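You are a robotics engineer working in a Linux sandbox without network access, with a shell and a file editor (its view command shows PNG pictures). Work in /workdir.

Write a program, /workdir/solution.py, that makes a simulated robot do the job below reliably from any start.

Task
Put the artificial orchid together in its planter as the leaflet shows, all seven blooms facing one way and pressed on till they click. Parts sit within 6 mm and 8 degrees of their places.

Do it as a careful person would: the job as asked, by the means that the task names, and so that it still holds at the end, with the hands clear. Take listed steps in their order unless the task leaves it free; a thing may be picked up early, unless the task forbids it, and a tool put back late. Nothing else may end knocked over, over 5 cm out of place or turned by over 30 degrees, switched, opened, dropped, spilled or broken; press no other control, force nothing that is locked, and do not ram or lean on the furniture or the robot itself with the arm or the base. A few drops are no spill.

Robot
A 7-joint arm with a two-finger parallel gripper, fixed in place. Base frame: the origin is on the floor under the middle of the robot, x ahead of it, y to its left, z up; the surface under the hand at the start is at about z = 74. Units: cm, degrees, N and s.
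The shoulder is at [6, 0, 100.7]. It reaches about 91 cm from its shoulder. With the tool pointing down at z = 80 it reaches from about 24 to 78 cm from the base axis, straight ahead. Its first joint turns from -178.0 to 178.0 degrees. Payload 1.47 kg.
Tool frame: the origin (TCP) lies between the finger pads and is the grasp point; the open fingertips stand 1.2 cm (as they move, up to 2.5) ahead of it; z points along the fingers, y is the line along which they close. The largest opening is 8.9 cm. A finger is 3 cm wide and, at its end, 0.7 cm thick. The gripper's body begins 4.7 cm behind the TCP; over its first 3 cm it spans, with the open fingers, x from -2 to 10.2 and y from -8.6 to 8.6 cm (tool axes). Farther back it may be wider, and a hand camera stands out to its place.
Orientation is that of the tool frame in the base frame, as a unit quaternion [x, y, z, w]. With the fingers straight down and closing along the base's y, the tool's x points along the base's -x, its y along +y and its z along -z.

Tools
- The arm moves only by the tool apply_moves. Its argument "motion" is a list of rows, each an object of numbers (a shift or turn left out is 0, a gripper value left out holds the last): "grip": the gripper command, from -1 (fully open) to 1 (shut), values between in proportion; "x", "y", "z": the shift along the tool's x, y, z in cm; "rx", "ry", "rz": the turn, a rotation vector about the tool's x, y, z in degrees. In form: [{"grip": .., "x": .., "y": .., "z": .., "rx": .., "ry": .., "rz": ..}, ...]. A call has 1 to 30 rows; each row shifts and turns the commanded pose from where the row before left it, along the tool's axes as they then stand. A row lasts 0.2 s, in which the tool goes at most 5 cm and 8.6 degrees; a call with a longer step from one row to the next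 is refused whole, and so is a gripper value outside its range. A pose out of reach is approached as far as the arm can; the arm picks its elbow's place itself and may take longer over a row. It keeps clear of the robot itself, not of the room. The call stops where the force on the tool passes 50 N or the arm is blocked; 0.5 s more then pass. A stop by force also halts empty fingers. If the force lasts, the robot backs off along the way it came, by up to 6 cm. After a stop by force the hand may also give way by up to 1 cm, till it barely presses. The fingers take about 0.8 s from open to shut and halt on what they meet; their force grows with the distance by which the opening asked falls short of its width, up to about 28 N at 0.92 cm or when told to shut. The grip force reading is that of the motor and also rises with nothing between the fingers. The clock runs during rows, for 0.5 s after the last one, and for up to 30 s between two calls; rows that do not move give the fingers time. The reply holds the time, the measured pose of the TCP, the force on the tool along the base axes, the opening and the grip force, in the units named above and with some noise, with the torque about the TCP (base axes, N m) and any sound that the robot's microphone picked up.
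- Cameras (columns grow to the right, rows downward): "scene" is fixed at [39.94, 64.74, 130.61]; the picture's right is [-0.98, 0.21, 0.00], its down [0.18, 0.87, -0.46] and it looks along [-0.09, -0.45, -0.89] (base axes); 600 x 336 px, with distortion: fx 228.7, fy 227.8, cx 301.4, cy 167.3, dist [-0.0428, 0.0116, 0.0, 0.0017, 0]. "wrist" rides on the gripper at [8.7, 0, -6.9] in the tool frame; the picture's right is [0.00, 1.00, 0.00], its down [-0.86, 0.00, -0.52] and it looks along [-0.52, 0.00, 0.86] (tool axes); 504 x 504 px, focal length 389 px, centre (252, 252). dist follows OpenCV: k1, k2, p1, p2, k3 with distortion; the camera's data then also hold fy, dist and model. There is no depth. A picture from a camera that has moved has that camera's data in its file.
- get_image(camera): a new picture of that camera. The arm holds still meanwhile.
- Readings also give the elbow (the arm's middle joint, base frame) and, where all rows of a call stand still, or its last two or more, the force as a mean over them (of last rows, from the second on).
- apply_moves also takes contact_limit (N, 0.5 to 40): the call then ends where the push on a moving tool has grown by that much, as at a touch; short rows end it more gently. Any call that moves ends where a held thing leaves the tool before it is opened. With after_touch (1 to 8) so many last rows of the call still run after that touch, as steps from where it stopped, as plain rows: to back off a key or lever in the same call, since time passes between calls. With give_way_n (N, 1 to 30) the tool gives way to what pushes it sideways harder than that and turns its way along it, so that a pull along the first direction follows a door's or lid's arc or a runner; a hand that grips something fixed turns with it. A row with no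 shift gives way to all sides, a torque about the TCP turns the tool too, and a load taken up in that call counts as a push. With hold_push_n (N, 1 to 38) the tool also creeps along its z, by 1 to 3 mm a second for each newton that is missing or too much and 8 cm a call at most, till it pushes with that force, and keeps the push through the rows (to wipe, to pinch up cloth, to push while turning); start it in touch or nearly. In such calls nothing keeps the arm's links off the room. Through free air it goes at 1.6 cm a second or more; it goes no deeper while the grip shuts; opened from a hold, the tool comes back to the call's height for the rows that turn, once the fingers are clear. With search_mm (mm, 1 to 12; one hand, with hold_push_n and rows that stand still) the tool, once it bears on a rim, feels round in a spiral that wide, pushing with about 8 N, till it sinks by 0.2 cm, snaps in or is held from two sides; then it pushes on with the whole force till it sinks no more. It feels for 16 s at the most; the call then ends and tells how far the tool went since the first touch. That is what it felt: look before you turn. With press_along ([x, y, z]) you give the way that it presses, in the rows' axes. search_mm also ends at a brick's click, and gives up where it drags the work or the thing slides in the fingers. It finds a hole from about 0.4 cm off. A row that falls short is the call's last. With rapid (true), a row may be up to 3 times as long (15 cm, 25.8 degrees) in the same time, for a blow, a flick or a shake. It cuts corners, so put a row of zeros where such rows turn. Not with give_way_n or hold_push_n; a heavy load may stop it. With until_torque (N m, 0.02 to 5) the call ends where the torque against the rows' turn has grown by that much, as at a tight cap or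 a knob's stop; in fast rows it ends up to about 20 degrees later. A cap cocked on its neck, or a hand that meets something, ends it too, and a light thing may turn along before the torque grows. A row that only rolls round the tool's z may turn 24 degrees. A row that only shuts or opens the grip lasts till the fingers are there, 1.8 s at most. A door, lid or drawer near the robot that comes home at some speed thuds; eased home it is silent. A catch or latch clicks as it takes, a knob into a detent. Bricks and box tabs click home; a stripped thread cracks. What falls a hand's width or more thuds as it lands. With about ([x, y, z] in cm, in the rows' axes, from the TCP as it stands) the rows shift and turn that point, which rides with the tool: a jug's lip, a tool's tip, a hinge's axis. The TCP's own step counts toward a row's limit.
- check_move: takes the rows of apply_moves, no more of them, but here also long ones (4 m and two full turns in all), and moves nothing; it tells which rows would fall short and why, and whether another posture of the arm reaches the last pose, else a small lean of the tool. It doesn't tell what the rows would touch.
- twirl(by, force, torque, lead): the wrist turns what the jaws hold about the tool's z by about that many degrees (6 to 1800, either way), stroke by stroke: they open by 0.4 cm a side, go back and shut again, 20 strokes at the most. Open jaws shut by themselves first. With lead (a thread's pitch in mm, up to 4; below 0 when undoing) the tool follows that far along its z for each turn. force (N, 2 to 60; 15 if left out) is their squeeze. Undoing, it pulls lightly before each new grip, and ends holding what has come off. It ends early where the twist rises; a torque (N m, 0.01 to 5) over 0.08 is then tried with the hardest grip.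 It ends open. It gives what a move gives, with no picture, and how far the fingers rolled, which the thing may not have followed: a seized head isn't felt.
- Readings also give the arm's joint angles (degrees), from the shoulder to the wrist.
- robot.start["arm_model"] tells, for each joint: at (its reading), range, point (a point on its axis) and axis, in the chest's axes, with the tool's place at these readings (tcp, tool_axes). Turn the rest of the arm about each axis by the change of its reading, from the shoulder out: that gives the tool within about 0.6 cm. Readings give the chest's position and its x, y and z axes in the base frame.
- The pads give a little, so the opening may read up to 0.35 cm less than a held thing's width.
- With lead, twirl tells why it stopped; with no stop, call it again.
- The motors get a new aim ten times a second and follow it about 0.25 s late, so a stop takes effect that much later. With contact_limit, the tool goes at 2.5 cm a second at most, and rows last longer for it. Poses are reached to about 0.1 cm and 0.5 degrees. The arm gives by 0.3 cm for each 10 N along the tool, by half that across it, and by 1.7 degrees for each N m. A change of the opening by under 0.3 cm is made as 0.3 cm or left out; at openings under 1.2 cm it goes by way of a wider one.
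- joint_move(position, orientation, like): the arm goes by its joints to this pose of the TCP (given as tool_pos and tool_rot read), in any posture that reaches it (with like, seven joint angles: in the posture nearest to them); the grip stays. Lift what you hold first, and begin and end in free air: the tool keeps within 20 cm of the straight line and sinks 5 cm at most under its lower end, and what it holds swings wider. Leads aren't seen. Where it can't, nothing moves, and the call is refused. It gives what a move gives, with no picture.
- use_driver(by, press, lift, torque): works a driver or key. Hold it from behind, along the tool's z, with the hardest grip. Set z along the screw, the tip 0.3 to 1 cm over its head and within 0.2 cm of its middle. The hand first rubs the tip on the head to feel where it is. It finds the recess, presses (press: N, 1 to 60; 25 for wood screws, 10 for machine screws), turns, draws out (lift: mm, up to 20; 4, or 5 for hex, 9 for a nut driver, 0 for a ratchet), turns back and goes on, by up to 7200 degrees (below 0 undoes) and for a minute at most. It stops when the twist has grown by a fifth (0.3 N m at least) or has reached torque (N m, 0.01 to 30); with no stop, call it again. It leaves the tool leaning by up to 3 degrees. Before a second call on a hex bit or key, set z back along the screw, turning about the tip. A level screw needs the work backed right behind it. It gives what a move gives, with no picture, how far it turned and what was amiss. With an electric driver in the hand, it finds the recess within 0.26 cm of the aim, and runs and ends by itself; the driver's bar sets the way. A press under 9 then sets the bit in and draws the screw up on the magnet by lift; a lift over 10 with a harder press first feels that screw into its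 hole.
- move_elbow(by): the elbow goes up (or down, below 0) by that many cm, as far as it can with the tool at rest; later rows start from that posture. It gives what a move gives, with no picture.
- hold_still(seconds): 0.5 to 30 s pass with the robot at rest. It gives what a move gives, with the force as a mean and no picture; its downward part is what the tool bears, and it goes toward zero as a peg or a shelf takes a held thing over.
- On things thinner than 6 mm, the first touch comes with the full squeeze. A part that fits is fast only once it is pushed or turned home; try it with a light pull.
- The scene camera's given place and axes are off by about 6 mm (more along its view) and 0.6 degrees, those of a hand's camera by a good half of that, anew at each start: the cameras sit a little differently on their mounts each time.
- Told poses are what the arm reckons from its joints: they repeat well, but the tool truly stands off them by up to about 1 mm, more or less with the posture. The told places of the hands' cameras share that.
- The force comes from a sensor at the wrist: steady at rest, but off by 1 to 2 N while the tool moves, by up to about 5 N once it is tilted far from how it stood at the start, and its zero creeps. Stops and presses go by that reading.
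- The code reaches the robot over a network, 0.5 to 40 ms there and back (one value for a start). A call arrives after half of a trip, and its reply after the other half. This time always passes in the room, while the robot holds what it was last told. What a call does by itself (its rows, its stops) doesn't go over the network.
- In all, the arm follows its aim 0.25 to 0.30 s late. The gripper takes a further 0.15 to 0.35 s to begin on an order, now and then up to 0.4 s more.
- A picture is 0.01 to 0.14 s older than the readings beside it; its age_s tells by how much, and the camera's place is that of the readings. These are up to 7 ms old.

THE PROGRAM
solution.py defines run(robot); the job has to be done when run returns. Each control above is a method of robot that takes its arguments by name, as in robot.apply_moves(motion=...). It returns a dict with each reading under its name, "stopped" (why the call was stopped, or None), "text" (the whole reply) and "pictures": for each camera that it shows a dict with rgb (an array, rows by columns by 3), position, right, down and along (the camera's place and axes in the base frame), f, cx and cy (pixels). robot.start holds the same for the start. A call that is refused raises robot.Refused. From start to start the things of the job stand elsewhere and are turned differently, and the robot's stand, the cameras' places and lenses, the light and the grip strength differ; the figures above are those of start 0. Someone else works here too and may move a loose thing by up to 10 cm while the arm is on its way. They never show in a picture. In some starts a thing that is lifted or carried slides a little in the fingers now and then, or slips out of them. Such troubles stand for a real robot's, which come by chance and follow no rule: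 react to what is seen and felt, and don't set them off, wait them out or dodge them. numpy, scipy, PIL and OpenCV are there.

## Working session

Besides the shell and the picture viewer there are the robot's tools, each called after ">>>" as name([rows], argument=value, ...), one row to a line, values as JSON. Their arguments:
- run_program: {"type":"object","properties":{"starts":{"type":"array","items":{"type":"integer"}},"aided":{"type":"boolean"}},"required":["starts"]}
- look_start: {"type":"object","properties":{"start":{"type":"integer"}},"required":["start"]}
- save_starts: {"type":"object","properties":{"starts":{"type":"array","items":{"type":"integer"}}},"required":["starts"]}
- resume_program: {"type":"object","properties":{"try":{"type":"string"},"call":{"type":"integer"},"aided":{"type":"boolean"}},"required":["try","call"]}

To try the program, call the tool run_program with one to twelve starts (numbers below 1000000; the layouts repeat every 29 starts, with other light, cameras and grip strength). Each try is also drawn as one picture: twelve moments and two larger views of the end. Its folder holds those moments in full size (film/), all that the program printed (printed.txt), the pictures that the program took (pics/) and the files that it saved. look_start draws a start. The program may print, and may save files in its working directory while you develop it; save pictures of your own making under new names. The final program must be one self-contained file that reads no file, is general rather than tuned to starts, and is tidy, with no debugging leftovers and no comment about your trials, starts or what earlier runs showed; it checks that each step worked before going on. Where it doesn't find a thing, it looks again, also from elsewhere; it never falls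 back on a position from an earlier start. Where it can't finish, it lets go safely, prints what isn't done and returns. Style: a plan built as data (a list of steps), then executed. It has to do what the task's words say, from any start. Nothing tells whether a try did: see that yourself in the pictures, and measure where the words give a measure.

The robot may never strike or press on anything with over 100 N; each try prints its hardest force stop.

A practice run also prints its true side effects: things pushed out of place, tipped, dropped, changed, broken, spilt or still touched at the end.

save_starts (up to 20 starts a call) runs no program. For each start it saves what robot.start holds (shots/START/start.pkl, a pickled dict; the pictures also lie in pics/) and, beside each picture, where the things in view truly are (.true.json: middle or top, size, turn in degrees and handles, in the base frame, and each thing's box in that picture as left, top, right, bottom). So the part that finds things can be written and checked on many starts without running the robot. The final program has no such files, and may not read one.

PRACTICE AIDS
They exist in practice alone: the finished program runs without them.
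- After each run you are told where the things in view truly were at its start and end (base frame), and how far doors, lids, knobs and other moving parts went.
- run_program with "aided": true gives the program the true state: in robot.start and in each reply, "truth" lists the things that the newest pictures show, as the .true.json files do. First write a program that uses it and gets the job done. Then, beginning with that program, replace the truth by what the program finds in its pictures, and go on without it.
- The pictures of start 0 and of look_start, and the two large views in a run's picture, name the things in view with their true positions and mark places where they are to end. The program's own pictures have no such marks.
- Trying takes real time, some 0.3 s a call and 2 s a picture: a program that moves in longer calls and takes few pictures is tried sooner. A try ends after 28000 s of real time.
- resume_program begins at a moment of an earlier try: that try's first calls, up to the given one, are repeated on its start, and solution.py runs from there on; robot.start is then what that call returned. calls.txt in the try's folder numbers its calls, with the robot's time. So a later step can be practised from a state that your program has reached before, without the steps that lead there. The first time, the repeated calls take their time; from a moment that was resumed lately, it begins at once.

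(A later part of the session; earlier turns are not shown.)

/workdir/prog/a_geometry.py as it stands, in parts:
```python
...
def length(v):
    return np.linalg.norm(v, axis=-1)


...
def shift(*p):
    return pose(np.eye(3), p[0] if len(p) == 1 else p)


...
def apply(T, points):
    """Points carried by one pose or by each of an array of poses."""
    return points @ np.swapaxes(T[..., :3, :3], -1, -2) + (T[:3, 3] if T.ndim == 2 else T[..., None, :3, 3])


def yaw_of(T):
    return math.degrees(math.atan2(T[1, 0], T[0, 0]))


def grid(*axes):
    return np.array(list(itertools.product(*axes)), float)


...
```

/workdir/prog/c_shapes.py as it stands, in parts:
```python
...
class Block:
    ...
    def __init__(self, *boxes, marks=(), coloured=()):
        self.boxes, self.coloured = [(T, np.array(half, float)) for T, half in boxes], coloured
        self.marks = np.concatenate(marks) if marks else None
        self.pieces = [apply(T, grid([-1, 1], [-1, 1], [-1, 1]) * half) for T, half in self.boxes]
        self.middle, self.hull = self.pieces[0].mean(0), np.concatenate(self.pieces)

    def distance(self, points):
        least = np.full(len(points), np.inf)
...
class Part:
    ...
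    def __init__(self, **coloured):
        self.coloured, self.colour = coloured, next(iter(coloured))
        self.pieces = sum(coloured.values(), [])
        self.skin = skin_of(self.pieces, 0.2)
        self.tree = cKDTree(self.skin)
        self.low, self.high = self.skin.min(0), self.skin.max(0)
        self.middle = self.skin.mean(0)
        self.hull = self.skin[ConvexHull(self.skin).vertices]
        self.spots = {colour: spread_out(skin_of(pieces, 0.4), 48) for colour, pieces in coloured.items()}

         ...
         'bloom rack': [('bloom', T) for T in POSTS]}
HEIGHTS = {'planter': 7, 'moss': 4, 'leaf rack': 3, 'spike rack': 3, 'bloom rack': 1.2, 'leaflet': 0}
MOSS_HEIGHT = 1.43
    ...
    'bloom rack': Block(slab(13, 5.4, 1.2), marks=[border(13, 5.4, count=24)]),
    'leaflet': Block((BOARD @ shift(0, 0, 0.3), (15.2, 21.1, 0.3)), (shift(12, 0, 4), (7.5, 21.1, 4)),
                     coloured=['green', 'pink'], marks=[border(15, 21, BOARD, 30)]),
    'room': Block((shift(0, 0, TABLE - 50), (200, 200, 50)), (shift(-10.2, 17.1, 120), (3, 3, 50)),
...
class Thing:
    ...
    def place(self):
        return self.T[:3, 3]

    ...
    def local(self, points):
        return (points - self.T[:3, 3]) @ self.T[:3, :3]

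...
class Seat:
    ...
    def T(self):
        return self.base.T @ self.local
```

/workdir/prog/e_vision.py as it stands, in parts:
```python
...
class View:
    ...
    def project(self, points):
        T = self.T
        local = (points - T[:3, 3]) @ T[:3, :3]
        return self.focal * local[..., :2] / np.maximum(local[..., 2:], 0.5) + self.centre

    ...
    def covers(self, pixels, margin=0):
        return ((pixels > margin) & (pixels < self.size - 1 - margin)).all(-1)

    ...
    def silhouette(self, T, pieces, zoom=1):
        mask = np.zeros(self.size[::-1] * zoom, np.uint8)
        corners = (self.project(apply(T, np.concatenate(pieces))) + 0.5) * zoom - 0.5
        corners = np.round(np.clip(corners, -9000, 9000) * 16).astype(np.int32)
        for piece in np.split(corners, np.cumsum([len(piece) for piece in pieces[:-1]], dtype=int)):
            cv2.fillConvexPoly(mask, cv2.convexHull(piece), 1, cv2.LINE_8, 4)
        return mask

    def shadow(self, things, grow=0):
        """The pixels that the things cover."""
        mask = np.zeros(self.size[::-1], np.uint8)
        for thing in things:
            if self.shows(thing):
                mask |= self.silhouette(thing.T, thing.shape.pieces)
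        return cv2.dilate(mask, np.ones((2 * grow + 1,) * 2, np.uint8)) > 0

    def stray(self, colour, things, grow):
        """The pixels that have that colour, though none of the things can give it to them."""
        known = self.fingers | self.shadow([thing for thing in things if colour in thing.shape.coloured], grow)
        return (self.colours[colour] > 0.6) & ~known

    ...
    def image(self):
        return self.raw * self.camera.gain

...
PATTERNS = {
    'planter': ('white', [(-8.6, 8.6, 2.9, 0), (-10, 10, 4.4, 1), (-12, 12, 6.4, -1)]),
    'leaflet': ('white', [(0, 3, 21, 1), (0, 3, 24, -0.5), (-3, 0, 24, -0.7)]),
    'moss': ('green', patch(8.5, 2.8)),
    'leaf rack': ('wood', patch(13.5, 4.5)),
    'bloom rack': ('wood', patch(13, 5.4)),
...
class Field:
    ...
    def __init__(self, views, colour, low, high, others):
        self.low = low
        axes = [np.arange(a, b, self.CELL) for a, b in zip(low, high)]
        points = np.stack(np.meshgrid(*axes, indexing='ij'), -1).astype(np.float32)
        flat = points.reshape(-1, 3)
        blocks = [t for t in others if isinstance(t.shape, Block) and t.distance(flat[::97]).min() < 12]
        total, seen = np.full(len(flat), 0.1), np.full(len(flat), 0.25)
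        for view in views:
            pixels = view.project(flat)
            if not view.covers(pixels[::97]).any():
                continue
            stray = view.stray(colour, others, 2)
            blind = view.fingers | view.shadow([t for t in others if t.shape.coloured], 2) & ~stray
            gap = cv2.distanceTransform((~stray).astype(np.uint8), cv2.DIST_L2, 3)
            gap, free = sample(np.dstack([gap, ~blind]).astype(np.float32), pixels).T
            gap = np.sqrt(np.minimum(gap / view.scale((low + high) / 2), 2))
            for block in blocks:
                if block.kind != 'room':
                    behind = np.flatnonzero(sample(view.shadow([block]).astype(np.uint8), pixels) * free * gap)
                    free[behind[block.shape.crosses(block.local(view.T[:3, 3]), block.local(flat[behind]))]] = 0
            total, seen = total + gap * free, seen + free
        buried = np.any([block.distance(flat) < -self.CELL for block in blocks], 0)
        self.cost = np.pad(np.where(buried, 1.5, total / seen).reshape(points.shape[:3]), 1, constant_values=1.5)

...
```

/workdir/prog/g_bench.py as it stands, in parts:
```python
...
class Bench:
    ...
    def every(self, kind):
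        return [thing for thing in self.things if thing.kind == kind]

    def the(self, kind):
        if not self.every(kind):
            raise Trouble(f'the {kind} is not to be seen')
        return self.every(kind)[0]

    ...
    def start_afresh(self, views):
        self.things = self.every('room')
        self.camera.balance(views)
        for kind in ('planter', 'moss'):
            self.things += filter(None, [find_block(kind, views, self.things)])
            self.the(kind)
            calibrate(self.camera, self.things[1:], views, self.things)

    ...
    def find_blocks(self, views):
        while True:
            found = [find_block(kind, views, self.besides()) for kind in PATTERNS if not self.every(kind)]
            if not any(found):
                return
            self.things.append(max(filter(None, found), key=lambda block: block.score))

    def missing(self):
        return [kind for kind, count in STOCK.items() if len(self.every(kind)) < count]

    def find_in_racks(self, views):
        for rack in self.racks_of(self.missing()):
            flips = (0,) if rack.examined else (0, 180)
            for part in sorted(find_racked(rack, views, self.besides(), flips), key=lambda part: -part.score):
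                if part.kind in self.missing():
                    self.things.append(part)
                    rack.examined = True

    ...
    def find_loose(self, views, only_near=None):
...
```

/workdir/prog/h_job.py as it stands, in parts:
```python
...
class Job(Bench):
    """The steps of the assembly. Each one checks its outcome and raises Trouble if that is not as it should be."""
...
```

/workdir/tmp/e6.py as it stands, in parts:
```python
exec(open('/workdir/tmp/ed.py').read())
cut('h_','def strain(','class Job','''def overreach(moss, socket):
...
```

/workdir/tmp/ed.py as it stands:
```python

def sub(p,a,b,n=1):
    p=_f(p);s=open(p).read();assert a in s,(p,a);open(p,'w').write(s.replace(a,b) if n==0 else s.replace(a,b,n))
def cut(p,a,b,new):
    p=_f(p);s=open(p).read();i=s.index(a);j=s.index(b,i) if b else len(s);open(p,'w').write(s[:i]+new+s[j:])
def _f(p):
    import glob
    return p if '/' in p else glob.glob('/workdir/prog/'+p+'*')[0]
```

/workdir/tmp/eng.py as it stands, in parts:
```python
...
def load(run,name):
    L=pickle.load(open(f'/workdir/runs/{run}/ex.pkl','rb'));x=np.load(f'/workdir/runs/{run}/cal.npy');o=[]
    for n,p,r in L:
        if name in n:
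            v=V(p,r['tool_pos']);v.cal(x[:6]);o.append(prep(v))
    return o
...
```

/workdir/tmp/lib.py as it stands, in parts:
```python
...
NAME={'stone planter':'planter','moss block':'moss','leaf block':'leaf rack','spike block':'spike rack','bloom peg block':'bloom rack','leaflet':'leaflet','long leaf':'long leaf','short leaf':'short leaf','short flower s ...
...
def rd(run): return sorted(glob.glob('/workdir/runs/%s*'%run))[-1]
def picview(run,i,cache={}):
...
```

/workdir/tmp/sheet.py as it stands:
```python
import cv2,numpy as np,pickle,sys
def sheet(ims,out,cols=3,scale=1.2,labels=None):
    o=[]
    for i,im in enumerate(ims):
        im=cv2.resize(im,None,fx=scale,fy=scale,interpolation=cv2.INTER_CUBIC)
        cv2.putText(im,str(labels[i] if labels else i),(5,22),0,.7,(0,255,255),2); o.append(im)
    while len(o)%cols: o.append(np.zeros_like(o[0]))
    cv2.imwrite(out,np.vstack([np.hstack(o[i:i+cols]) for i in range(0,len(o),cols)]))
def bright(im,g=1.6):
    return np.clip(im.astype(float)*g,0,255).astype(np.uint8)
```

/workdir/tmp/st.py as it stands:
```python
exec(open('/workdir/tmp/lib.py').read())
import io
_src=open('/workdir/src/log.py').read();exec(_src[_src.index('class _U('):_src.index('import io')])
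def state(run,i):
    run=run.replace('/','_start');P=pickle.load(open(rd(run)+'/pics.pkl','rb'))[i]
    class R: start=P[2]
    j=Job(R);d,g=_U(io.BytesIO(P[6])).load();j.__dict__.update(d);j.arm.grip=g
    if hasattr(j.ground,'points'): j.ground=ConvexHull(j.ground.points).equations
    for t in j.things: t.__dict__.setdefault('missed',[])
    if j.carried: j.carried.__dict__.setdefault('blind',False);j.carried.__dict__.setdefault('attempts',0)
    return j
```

View /workdir/tmp/a.png

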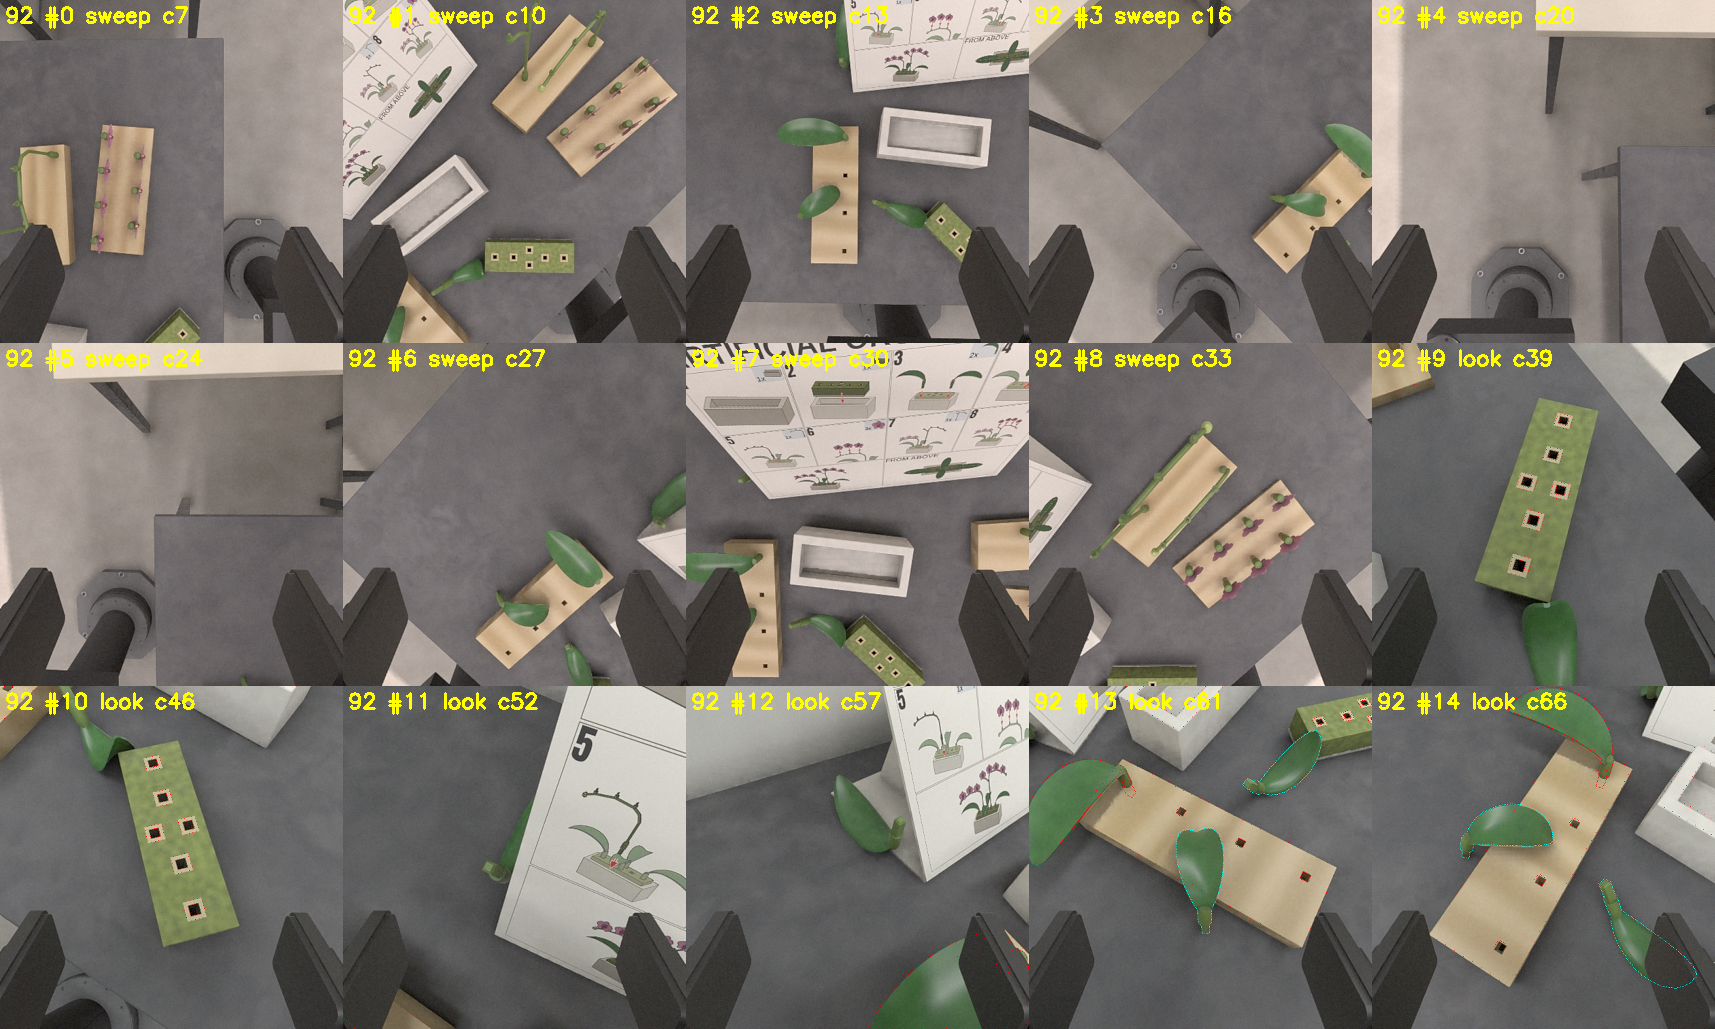

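```bash
cd /workdir && cat > tmp/q1.py <<'E'
exec(open('/workdir/tmp/st.py').read())
j=state('048/92',29)
for t in j.things: print(t.kind,t.place.round(1),round(yaw_of(t.T),1))
lf=j.the('leaflet')
ims=[]
for i in (2,6,7,11,12):
    v,th=picview('048_start92',i)
    im=cv2.resize(((np.clip(v.image[:,:,::-1],0,255)/255.)**.7*255).astype('u1'),None,fx=1.5,fy=1.5)
    for p in lf.shape.pieces:
        q=(v.project(apply(lf.T,p))*1.5).astype(int)
        for a in range(8):
            for b in (1,2,4):
                if a&b==0: cv2.line(im,tuple(q[a].tolist()),tuple(q[a|b].tolist()),(0,0,255),1)
    ims.append(im)
sheet(ims,'/workdir/tmp/a.png',3,0.8,[str(i) for i in (2,6,7,11,12)])
for t in v.truth: print(t)
E
python tmp/q1.py
```

```text
room [0. 0. 0.] 0.0
planter [59.3  0.8 81. ] 83.8
moss [59.3  0.8 82.4] 83.8
bloom rack [ 47.1 -37.4  75.2] -94.0
leaflet [72.3 -4.5 74.5] 6.7
spike rack [ 62.4 -34.   77.1] -85.5
leaf rack [48.5 19.5 77. ] 0.1
bloom [ 50.1 -47.8  77.1] 175.9
bloom [ 51.6 -27.5  77.1] 176.1
bloom [ 51.1 -34.3  77.1] 176.0
bloom [ 50.6 -41.1  77.1] 176.1
bloom [ 44.  -37.2  77.1] 176.1
bloom [ 44.5 -30.4  77.1] 175.8
bloom [ 43.6 -44.   77.1] 175.7
tall spike [ 64.8 -29.8  77.1] -85.4
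short spike [ 60.4 -44.1  77.1] 94.6
long leaf [60.   7.4 82.4] 84.2
short leaf [46.6 10.7 77.2] -111.1
short leaf [43.9 26.4 76.4] -54.5
{'name': 'stone planter', 'centre': [59.4, 0.8, 77.5], 'size': [20.0, 8.8, 7.0], 'yaw': 84.0, 'tilt': 0, 'foot_top_z': [74.0, 81.0]}
{'name': 'moss block', 'centre': [39.1, -5.7, 76.0], 'size': [17.0, 5.6, 4.0], 'yaw': 45.0, 'tilt': 0, 'foot_top_z': [74.0, 78.0]}
{'name': 'long leaf', 'centre': [59.6, 23.6, 78.7], 'size': [13.3, 5.0, 8.7], 'yaw': 90.0, 'tilt': 2, 'foot_top_z': [74.1, 83.3]}
{'name': 'long leaf', 'centre': [80.1, 18.0, 78.6], 'size': [13.3, 5.0, 8.7], 'yaw': 2.0, 'tilt': 167, 'foot_top_z': [72.8, 84.5]}
{'name': 'short leaf', 'centre': [46.6, 22.8, 76.9], 'size': [9.3, 4.2, 8.6], 'yaw': -55.0, 'tilt': 19, 'foot_top_z': [71.3, 82.4]}
{'name': 'short leaf', 'centre': [45.1, 6.6, 78.1], 'size': [9.3, 4.2, 8.6], 'yaw': -112.0, 'tilt': 142, 'foot_top_z': [71.9, 84.4]}
{'name': 'short flower spike', 'centre': [59.7, -36.2, 82.7], 'size': [17.1, 1.4, 16.8], 'yaw': -86.0, 'tilt': 2, 'foot_top_z': [74.0, 91.4]}
{'name': 'tall flower spike', 'centre': [65.2, -35.5, 86.7], 'size': [19.2, 1.4, 24.6], 'yaw': -86.0, 'tilt': 2, 'foot_top_z': [74.1, 99.4]}
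{'name': 'orchid bloom', 'centre': [51.2, -27.6, 78.5], 'size': [4.8, 1.8, 4.4], 'yaw': -94.0, 'tilt': 4, 'foot_top_z': [76.2, 80.7]}
{'name': 'orchid bloom', 'centre': [50.7, -34.4, 78.5], 'size': [4.8, 1.8, 4.4], 'yaw': -94.0, 'tilt': 4, 'foot_top_z': [76.2, 80.7]}
{'name': 'orchid bloom', 'centre': [50.2, -41.2, 78.5], 'size': [4.8, 1.8, 4.4], 'yaw': -94.0, 'tilt': 4, 'foot_top_z': [76.2, 80.7]}
{'name': 'orchid bloom', 'centre': [49.7, -47.9, 78.5], 'size': [4.8, 1.8, 4.4], 'yaw': -94.0, 'tilt': 4, 'foot_top_z': [76.2, 80.7]}
{'name': 'orchid bloom', 'centre': [44.2, -30.5, 78.5], 'size': [4.8, 1.8, 4.4], 'yaw': -94.0, 'tilt': 4, 'foot_top_z': [76.2, 80.7]}
{'name': 'orchid bloom', 'centre': [43.7, -37.3, 78.5], 'size': [4.8, 1.8, 4.4], 'yaw': -94.0, 'tilt': 4, 'foot_top_z': [76.2, 80.7]}
{'name': 'orchid bloom', 'centre': [43.2, -44.1, 78.5], 'size': [4.8, 1.8, 4.4], 'yaw': -94.0, 'tilt': 4, 'foot_top_z': [76.2, 80.7]}
{'name': 'leaf block', 'centre': [48.5, 19.5, 75.5], 'size': [9.0, 27.0, 3.0], 'yaw': -90.0, 'tilt': 0, 'foot_top_z': [74.0, 77.0]}
```

View /workdir/tmp/a.png

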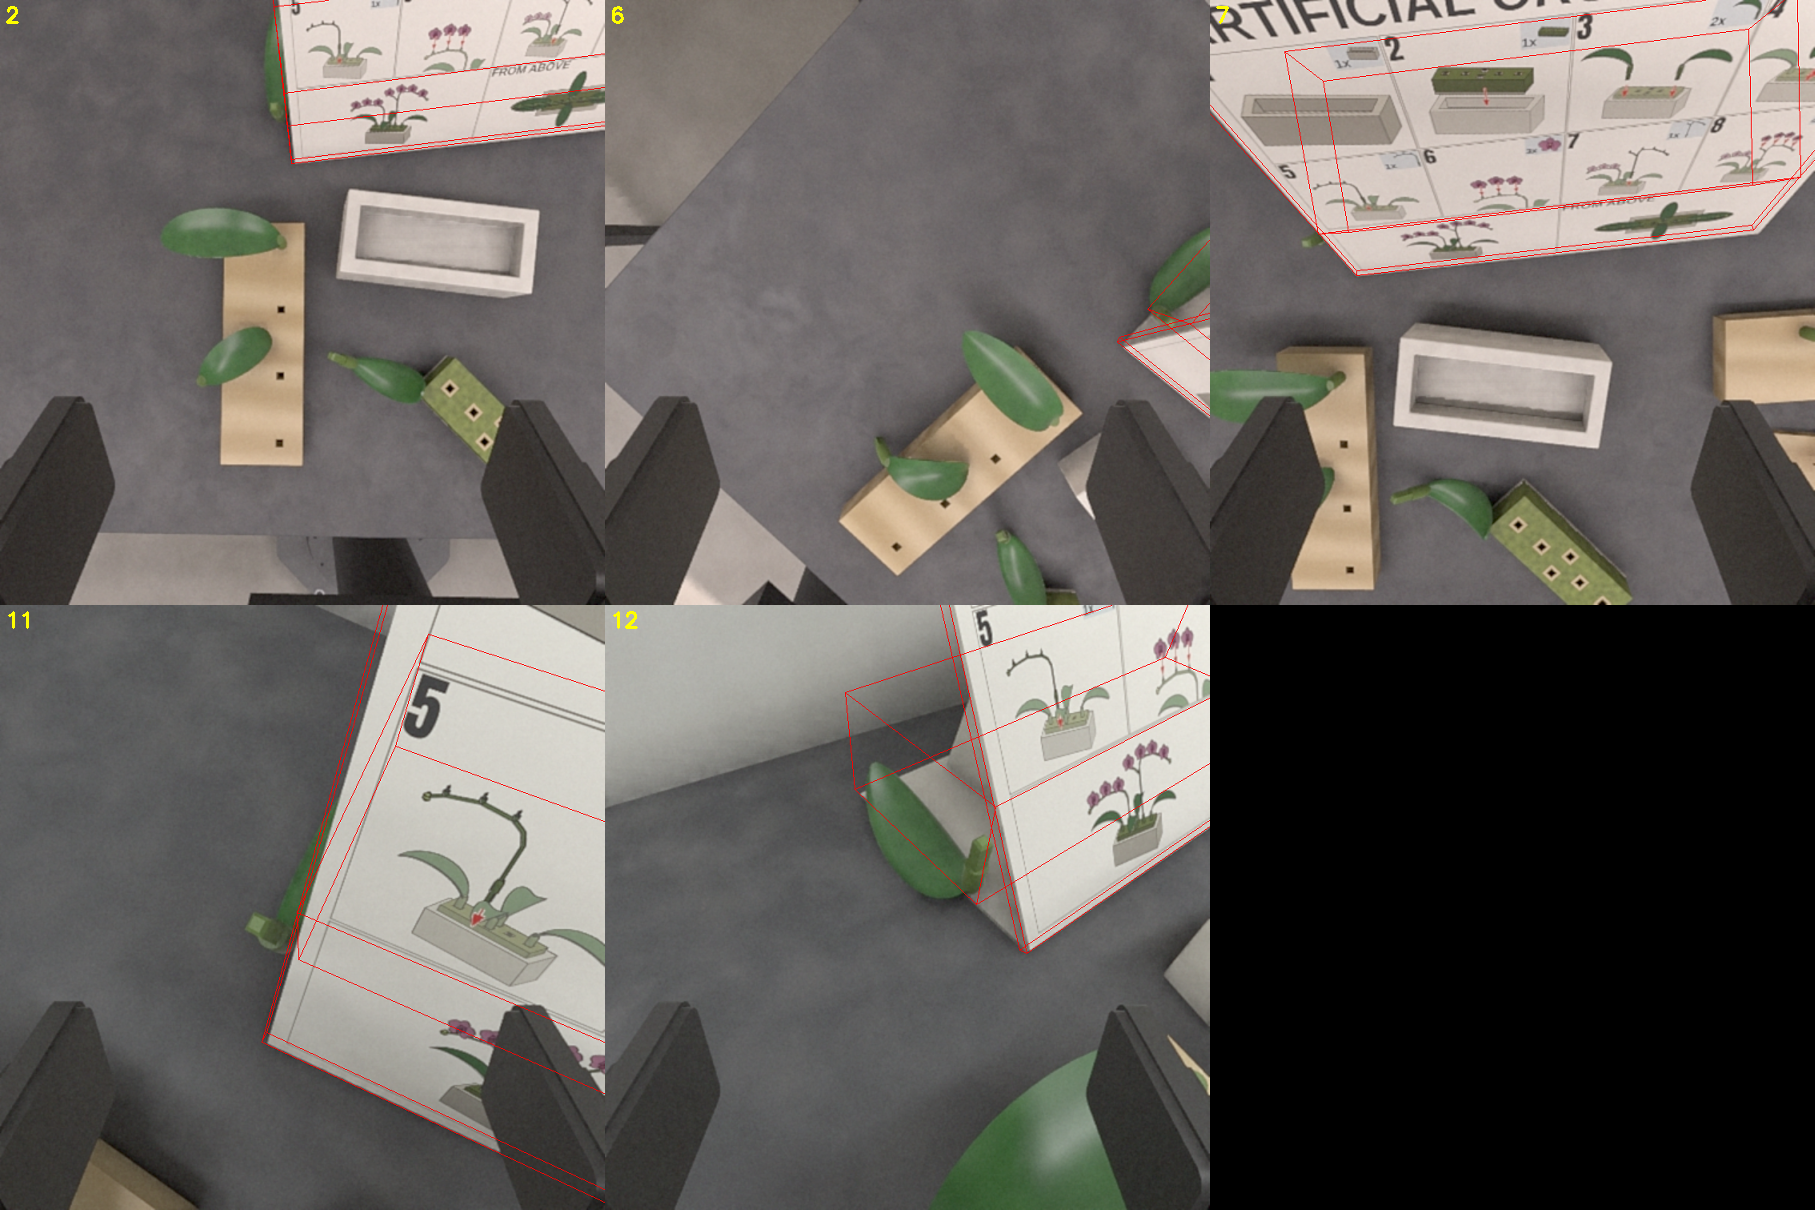

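```bash
cd /workdir && cat > tmp/q2.py <<'E'
exec(open('/workdir/tmp/st.py').read())
j=state('048/92',29);lf=j.the('leaflet')
P=pickle.load(open(rd('048_start92')+'/pics.pkl','rb'))
out=[]
for i in range(len(P)):
    v,th=picview('048_start92',i)
    e=lf.local(v.T[:3,3]);q=v.project(apply(lf.T,np.array([12,19,1.])))
    if v.covers(q,20) and e[1]>24: out.append((i,e.round(0)))
print(out)
ims=[];I=[]
for i,e in out:
    if all(length(e-f)>3 for f in I):
        I.append(e);v,th=picview('048_start92',i)
        im=cv2.resize(((np.clip(v.image[:,:,::-1],0,255)/255.)**.7*255).astype('u1'),None,fx=4,fy=4,interpolation=cv2.INTER_CUBIC)
        c=(v.project(apply(lf.T,np.array([12,19,4.])))*4).astype(int);c=np.clip(c,450,2016-450)
        for x,y,z in grid(range(0,25,4),[21],[0,]):
            q=((v.project(apply(lf.T,np.array([x,y,z-0.5])))+.5)*4).astype(int);cv2.circle(im,tuple(q.tolist()),3,(0,0,255),-1)
        ims.append(im[c[1]-450:c[1]+450,c[0]-450:c[0]+450])
sheet(ims[:6],'/workdir/tmp/a.png',3,0.65,[str(e) for e in I][:6])
E
python tmp/q2.py
```

```text
[(12, array([-8., 36., 24.])), (31, array([-22.,  30.,  55.])), (38, array([-5., 25., 30.])), (48, array([ 1., 32., 49.])), (50, array([-5., 25., 30.])), (62, array([ 0., 30., 25.])), (63, array([-13.,  40.,  17.])), (68, array([-22.,  30.,  55.])), (75, array([-5., 25., 30.])), (85, array([ 1., 33., 49.])), (87, array([-0., 30., 25.])), (99, array([ 1., 30., 24.])), (100, array([-13.,  39.,  17.]))]
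```

View /workdir/tmp/a.png

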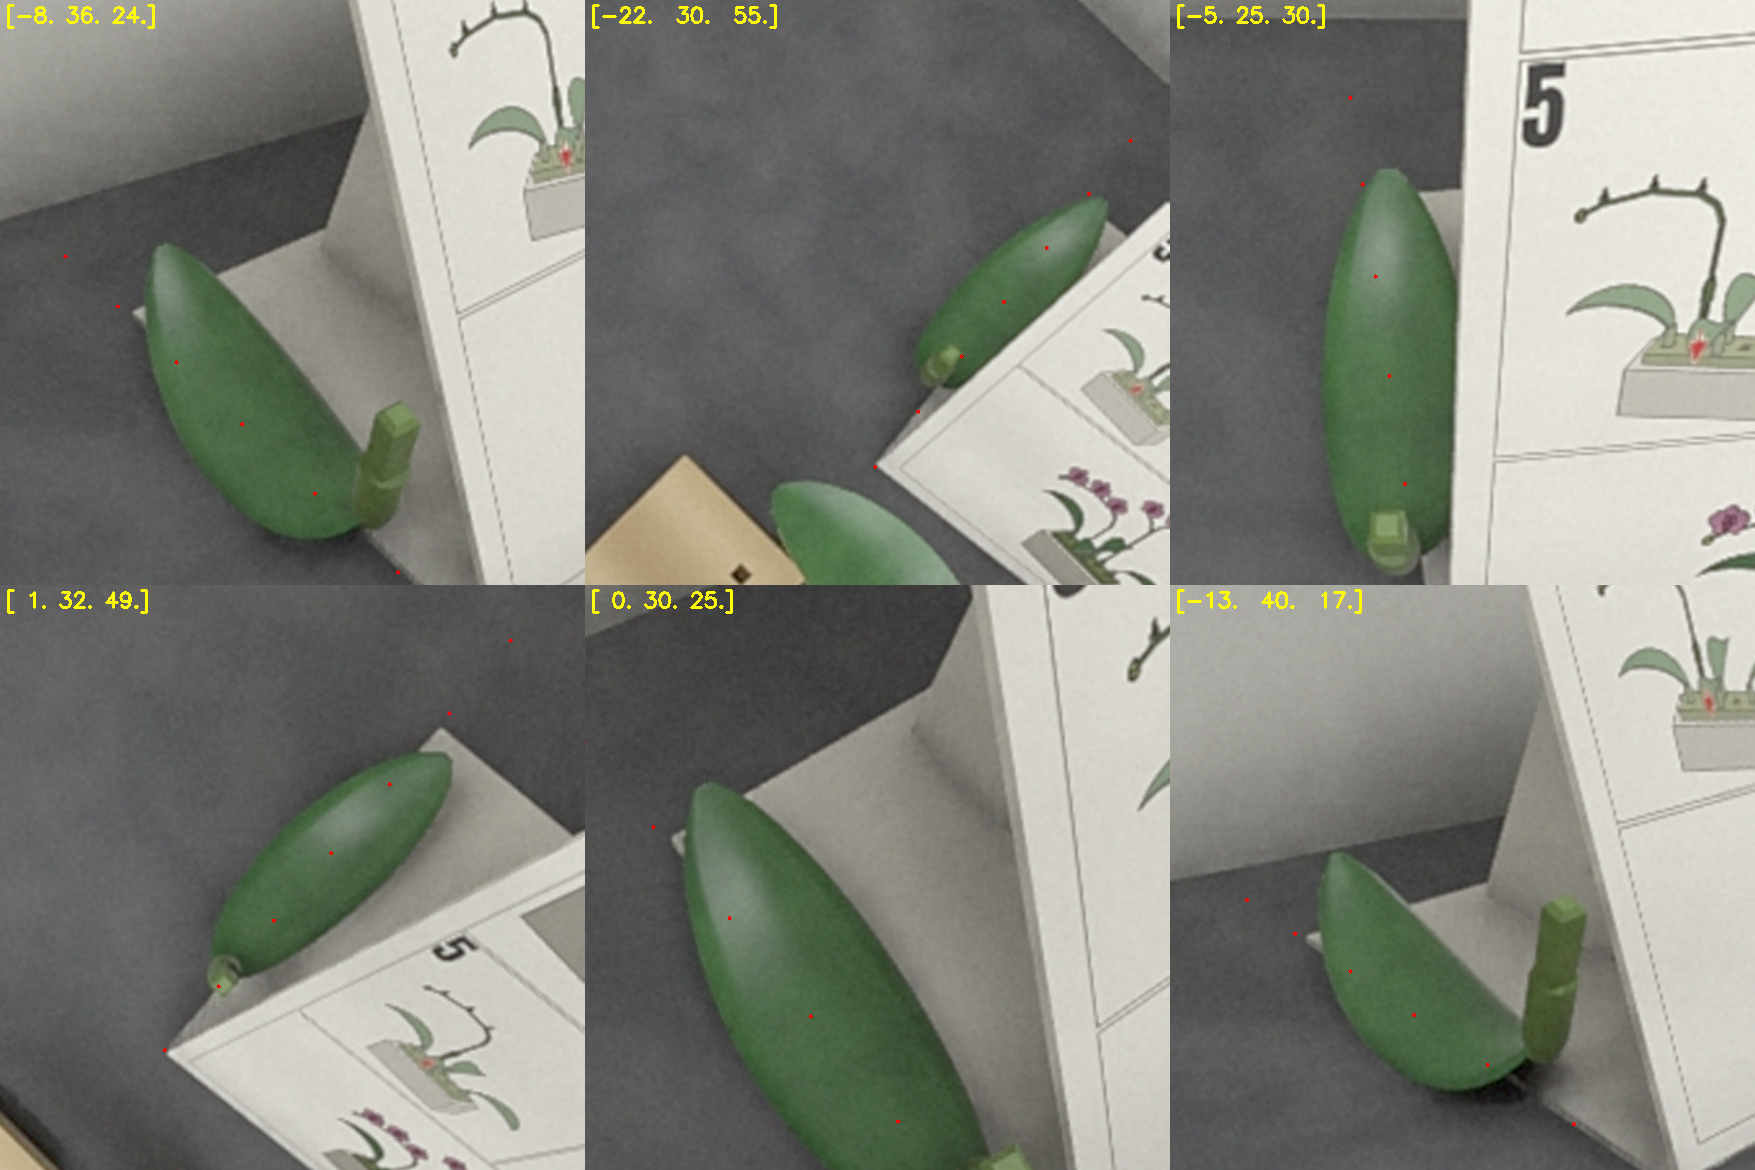

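```bash
cd /workdir && cat > tmp/q3.py <<'E'
exec(open('/workdir/tmp/st.py').read())
j=state('048/92',29);lf=j.the('leaflet')
def ray(i,px):
    v,_=picview('048_start92',i)
    c=(v.project(apply(lf.T,np.array([12,19,4.])))*4).astype(int);c=np.clip(c,450,2016-450)
    p=(np.array(px)/0.65+c-450)/4-.5
    d=v.T[:3,:3]@np.r_[(p-v.centre)/v.focal,1]
    return lf.local(v.T[:3,3]),d@lf.T[:3,:3]
def onz(i,px,z=0):
    o,d=ray(i,px);return (o+d*(z-o[2])/d[2]).round(1)
def ony(i,px,y):
    o,d=ray(i,px);return (o+d*(y-o[1])/d[1]).round(1)
print('foot',onz(12,(323,245)),onz(62,(912-585,730-585)),onz(63,(1487-1170,893-585)))
print('corner',onz(12,(133,314)),onz(62,(672-585,838-585)),onz(63,(1307-1170,937-585)),onz(48,(441,729-585)))
for y in (10.5,):print('top',ony(12,(369,105),y),ony(62,(972-585,590-585),y),ony(63,(1541-1170,700-585),y))
for d in sorted(glob.glob('/workdir/runs/*_start5')+glob.glob('/workdir/runs/*_start34')+glob.glob('/workdir/runs/*_start63')):
    try:
        P=pickle.load(open(d+'/pics.pkl','rb'))
        s={ (t['name'],tuple(t['centre']),t['tilt']) for p in P[:9] for t in (p[4] or []) if 'leaf' in t['name']}
        print(d,sorted(s))
    except Exception as e: print(d,e)
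E
python tmp/q3.py; cat tmp/k2.py | head -40; cat tmp/g7.py
```

```text
foot [18.  12.5  0. ] [18.  12.7  0. ] [17.8 12.9  0. ]
corner [18.7 21.1  0. ] [19. 21.  0.] [18.5 21.3  0. ] [19.1 20.9  0. ]
top [18.4 10.5  5. ] [18.6 10.5  3.2] [18.  10.5  7.4]
/workdir/runs/019_start34 [Errno 2] No such file or directory: '/workdir/runs/019_start34/pics.pkl'
/workdir/runs/034_start34 [('leaf block', (48.5, 19.5, 75.5), 0), ('leaflet', (81.8, -3.6, 87.3), 0), ('long leaf', (59.6, 23.6, 78.7), 2), ('long leaf', (80.1, 18.0, 78.6), 167), ('short leaf', (45.1, 6.6, 78.1), 142), ('short leaf', (46.6, 22.8, 76.9), 19)]
/workdir/runs/035_start34 [('leaf block', (48.5, 19.5, 75.5), 0), ('leaflet', (81.8, -3.6, 87.3), 0), ('long leaf', (59.6, 23.6, 78.7), 2), ('long leaf', (80.1, 18.0, 78.6), 167), ('short leaf', (45.1, 6.6, 78.1), 142), ('short leaf', (46.6, 22.8, 76.9), 19)]
exec(open('/workdir/tmp/lib.py').read())
class R: start={'joint angles':[15,2,0,108,0,69,-130.],'gripper_width':8}
for s in map(int,sys.argv[1:]):
    t0=time.time();j=Job(R);cam,V=views_of(rawlog(s),j.camera);S=[v for v in V if v.name=='survey'];tr=truth_of(s)
    j.start_afresh(S);j.find_blocks(S);j.find_in_racks(S);j.find_loose(S)
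    tr=tr if isinstance(tr,list) else list(tr.values())
    out=[]
    for t in j.things[1:]:
        c=apply(t.T,(t.shape.hull.min(0)+t.shape.hull.max(0))/2)
        D=[c-x['centre'] for x in tr if NAME.get(x['name'])==t.kind]
        e=min(D,key=length) if D else np.full(3,99)
        if length(e[:2])>(.5 if t.kind!='leaflet' else 1.5) or (t.kind=='leaflet' and t.score<1.4) or (isinstance(t.shape,Part) and not t.seat and t.score<.85): out.append('%s %s s%.2f'%(t.kind,e.round(1),t.score))
    print(s,len(j.things),j.missing(),[k for k in PATTERNS if not j.every(k)],out,'%.0fs'%(time.time()-t0),flush=True)
    pickle.dump((cam.mount,cam.gain,[(t.kind,t.T) for t in j.things[1:]]),open(f'/workdir/tmp/new{s}.pkl','wb'))
exec(open('/workdir/tmp/lib.py').read())
class R: start={'joint angles':[15,2,0,108,0,69,-130.],'gripper_width':8}
def scene(s):
    m,g,th=pickle.load(open(f'/workdir/tmp/new{s}.pkl','rb'));j=Job(R);j.things+=[Thing(k,T) for k,T in th]
    j.ground=ConvexHull(np.concatenate([apply(t.T,t.shape.hull)[:,:2] for t in j.things[1:]])).equations
    for t in j.things:
        for r in j.things:
            for k,T in RACKS.get(r.kind,()):
                if k==t.kind and length((r.T@T)[:3,3]-t.place)<1: t.seat=Seat(r,T)
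    moss,pl=j.the('moss'),j.the('planter');moss.seat=j.seats('moss',pl)[0];moss.T=moss.seat.T
    room(j)
    return j
def room(j):
    moss,pl=j.the('moss'),j.the('planter');s0=j.strain(moss.T)
    t=s0>=1.5 and plan_transfer(moss,[Seat(moss,np.eye(4))],j.besides(moss),j.arm.joints)
    g=j.better_place(t,j.family(pl)) if t else None;d=0
    if g is not None: d=apart(moss.T,g)[0];j.relocate(moss,g)
    return 'M%.0f>%.0f/%.0fcm'%(s0,j.strain(moss.T),d)
if __name__=='__main__':
  for s in map(int,sys.argv[1:]) if len(sys.argv)>1 else range(29,58):
    j=scene(s);moss=j.the('moss');out=[]
    for kind in ('long leaf','short leaf'):
        for _ in range(2):
            t0=time.time()
            for t in j.every(kind): t.examined=True
            try:
                b=j.choose(kind,j.seats(kind,moss));out.append('%s %s %.0f%s(%.0fs)'%(kind[0],b.family.name+'%.0f'%offset(np.eye(4),b.family.skew)[3],b.cost,'' if b.seat.base is moss else '*' if b.seat.base.kind!='room' else ' REST lean %.0f/%.0f'%(angle((b.part.T@b.grasp)[:3,2],-Z),angle((b.seat.T@b.grasp)[:3,2],-Z)),time.time()-t0));p=b.part
            except Trouble:
                p=[t for t in j.every(kind) if t.base is not moss][0];out.append('%s NONE %s r%.0f/%.0f up %s'%(kind[0],p.place.round(),length(p.place[:2]),length(p.middle[:2]),p.T[2,:3].round(1)))
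            p.seat=j.seats(kind,moss)[0];p.T=p.seat.T
    for kind,base,n in (('short spike','moss',1),('bloom','short spike',3),('tall spike','moss',1),('bloom','tall spike',4)):
        for _ in range(n):
            S=j.seats(kind,j.the(base))
            try: b=j.choose(kind,S);p=b.part;out.append('%s %.0f%s%s'%(b.family.name[0],b.cost,'' if b.seat in S else '*','BACK'*bool(kind=='bloom' and (b.grasp@MOUNT)[0,3]<0)))
            except Trouble: out.append('NONE '+kind);p=[t for t in j.every(kind) if not t.base or t.base.kind in RACKS][0];b=None
            p.seat=b.seat if b and b.seat in S else S[0];p.T=p.seat.T
    print(s,'|'.join(out),flush=True)
```

```bash
cd /workdir && cat > tmp/e1.py <<'E'
exec(open('tmp/ed.py').read())
sub('c_',"""        self.middle, self.hull = self.pieces[0].mean(0), np.concatenate(self.pieces)
""","""        self.middle, self.hull = self.pieces[0].mean(0), np.concatenate(self.pieces)
        self.painted = self.pieces[:1]  # only the first box shows the colours
""")
sub('c_',"""        self.pieces = sum(coloured.values(), [])
""","""        self.pieces = self.painted = sum(coloured.values(), [])
""")
sub('c_',"""(15.2, 21.1, 0.3)), (shift(12, 0, 4), (7.5, 21.1, 4)),
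                     coloured""","""(15.2, 21.1, 0.3)), (shift(9.5, 0, -0.25), (9.5, 21.1, 0.25)),
                     (shift(15.5, 0, 10), (3.2, 13, 10)), coloured""")
sub('c_',"'leaflet': 0}","'leaflet': 0.5}")
sub('e_','''    def shadow(self, things, grow=0):
        """The pixels that the things cover."""''','''    def shadow(self, things, grow=0, painted=False):
        """The pixels that the things cover, or only their coloured pieces."""''')
sub('e_',"self.silhouette(thing.T, thing.shape.pieces)","self.silhouette(thing.T, thing.shape.painted if painted else thing.shape.pieces)")
sub('e_',"if colour in thing.shape.coloured], grow)","if colour in thing.shape.coloured], grow, True)")
sub('e_',"view.shadow([t for t in others if t.shape.coloured], 2)","view.shadow([t for t in others if t.shape.coloured], 2, True)")
E
python tmp/e1.py; cat > tmp/q4.py <<'E'
exec(open('/workdir/tmp/lib.py').read())
class R: start={'joint angles':[15,2,0,108,0,69,-130.],'gripper_width':8}
def survey(run,extra=0):
    P=pickle.load(open(rd(run)+'/pics.pkl','rb'));j=Job(R);S=[];tr={}
    for i in range(len(P)):
        if P[i][0]!='sweep': break
        v,_=picview(run,i);v.camera=j.camera;S.append(v)
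        for t in v.truth or []: tr[t['name'],tuple(t['centre'])]=t
    t0=time.time();j.start_afresh(S);j.find_blocks(S);j.find_in_racks(S);j.find_loose(S)
    out=[]
    for t in j.things[1:]:
        c=apply(t.T,(t.shape.hull.min(0)+t.shape.hull.max(0))/2)
        D=[c-x['centre'] for x in tr.values() if NAME.get(x['name'])==t.kind]
        e=min(D,key=length) if D else np.full(3,99)
        if length(e[:2])>(.5 if t.kind!='leaflet' else 1.5) or (t.kind=='leaflet' and t.score<1.4) or (isinstance(t.shape,Part) and not t.seat and t.score<.85): out.append('%s %s s%.2f'%(t.kind,e.round(1),t.score))
    print(run,int(run.split('start')[1])%29,len(j.things),j.missing(),[k for k in PATTERNS if not j.every(k)],out,'%.0fs'%(time.time()-t0),flush=True)
    return j
if __name__=='__main__':
    for run in sys.argv[1:]: survey(run)
E
nproc; python tmp/q4.py 048_start92 035_start34 034_start34
```

```text
2
048_start92 5 20 [] [] [] 27s
035_start34 5 20 [] [] ['long leaf [ 0.1  0.1 -0. ] s0.84'] 21s
034_start34 5 20 [] [] [] 26s
```

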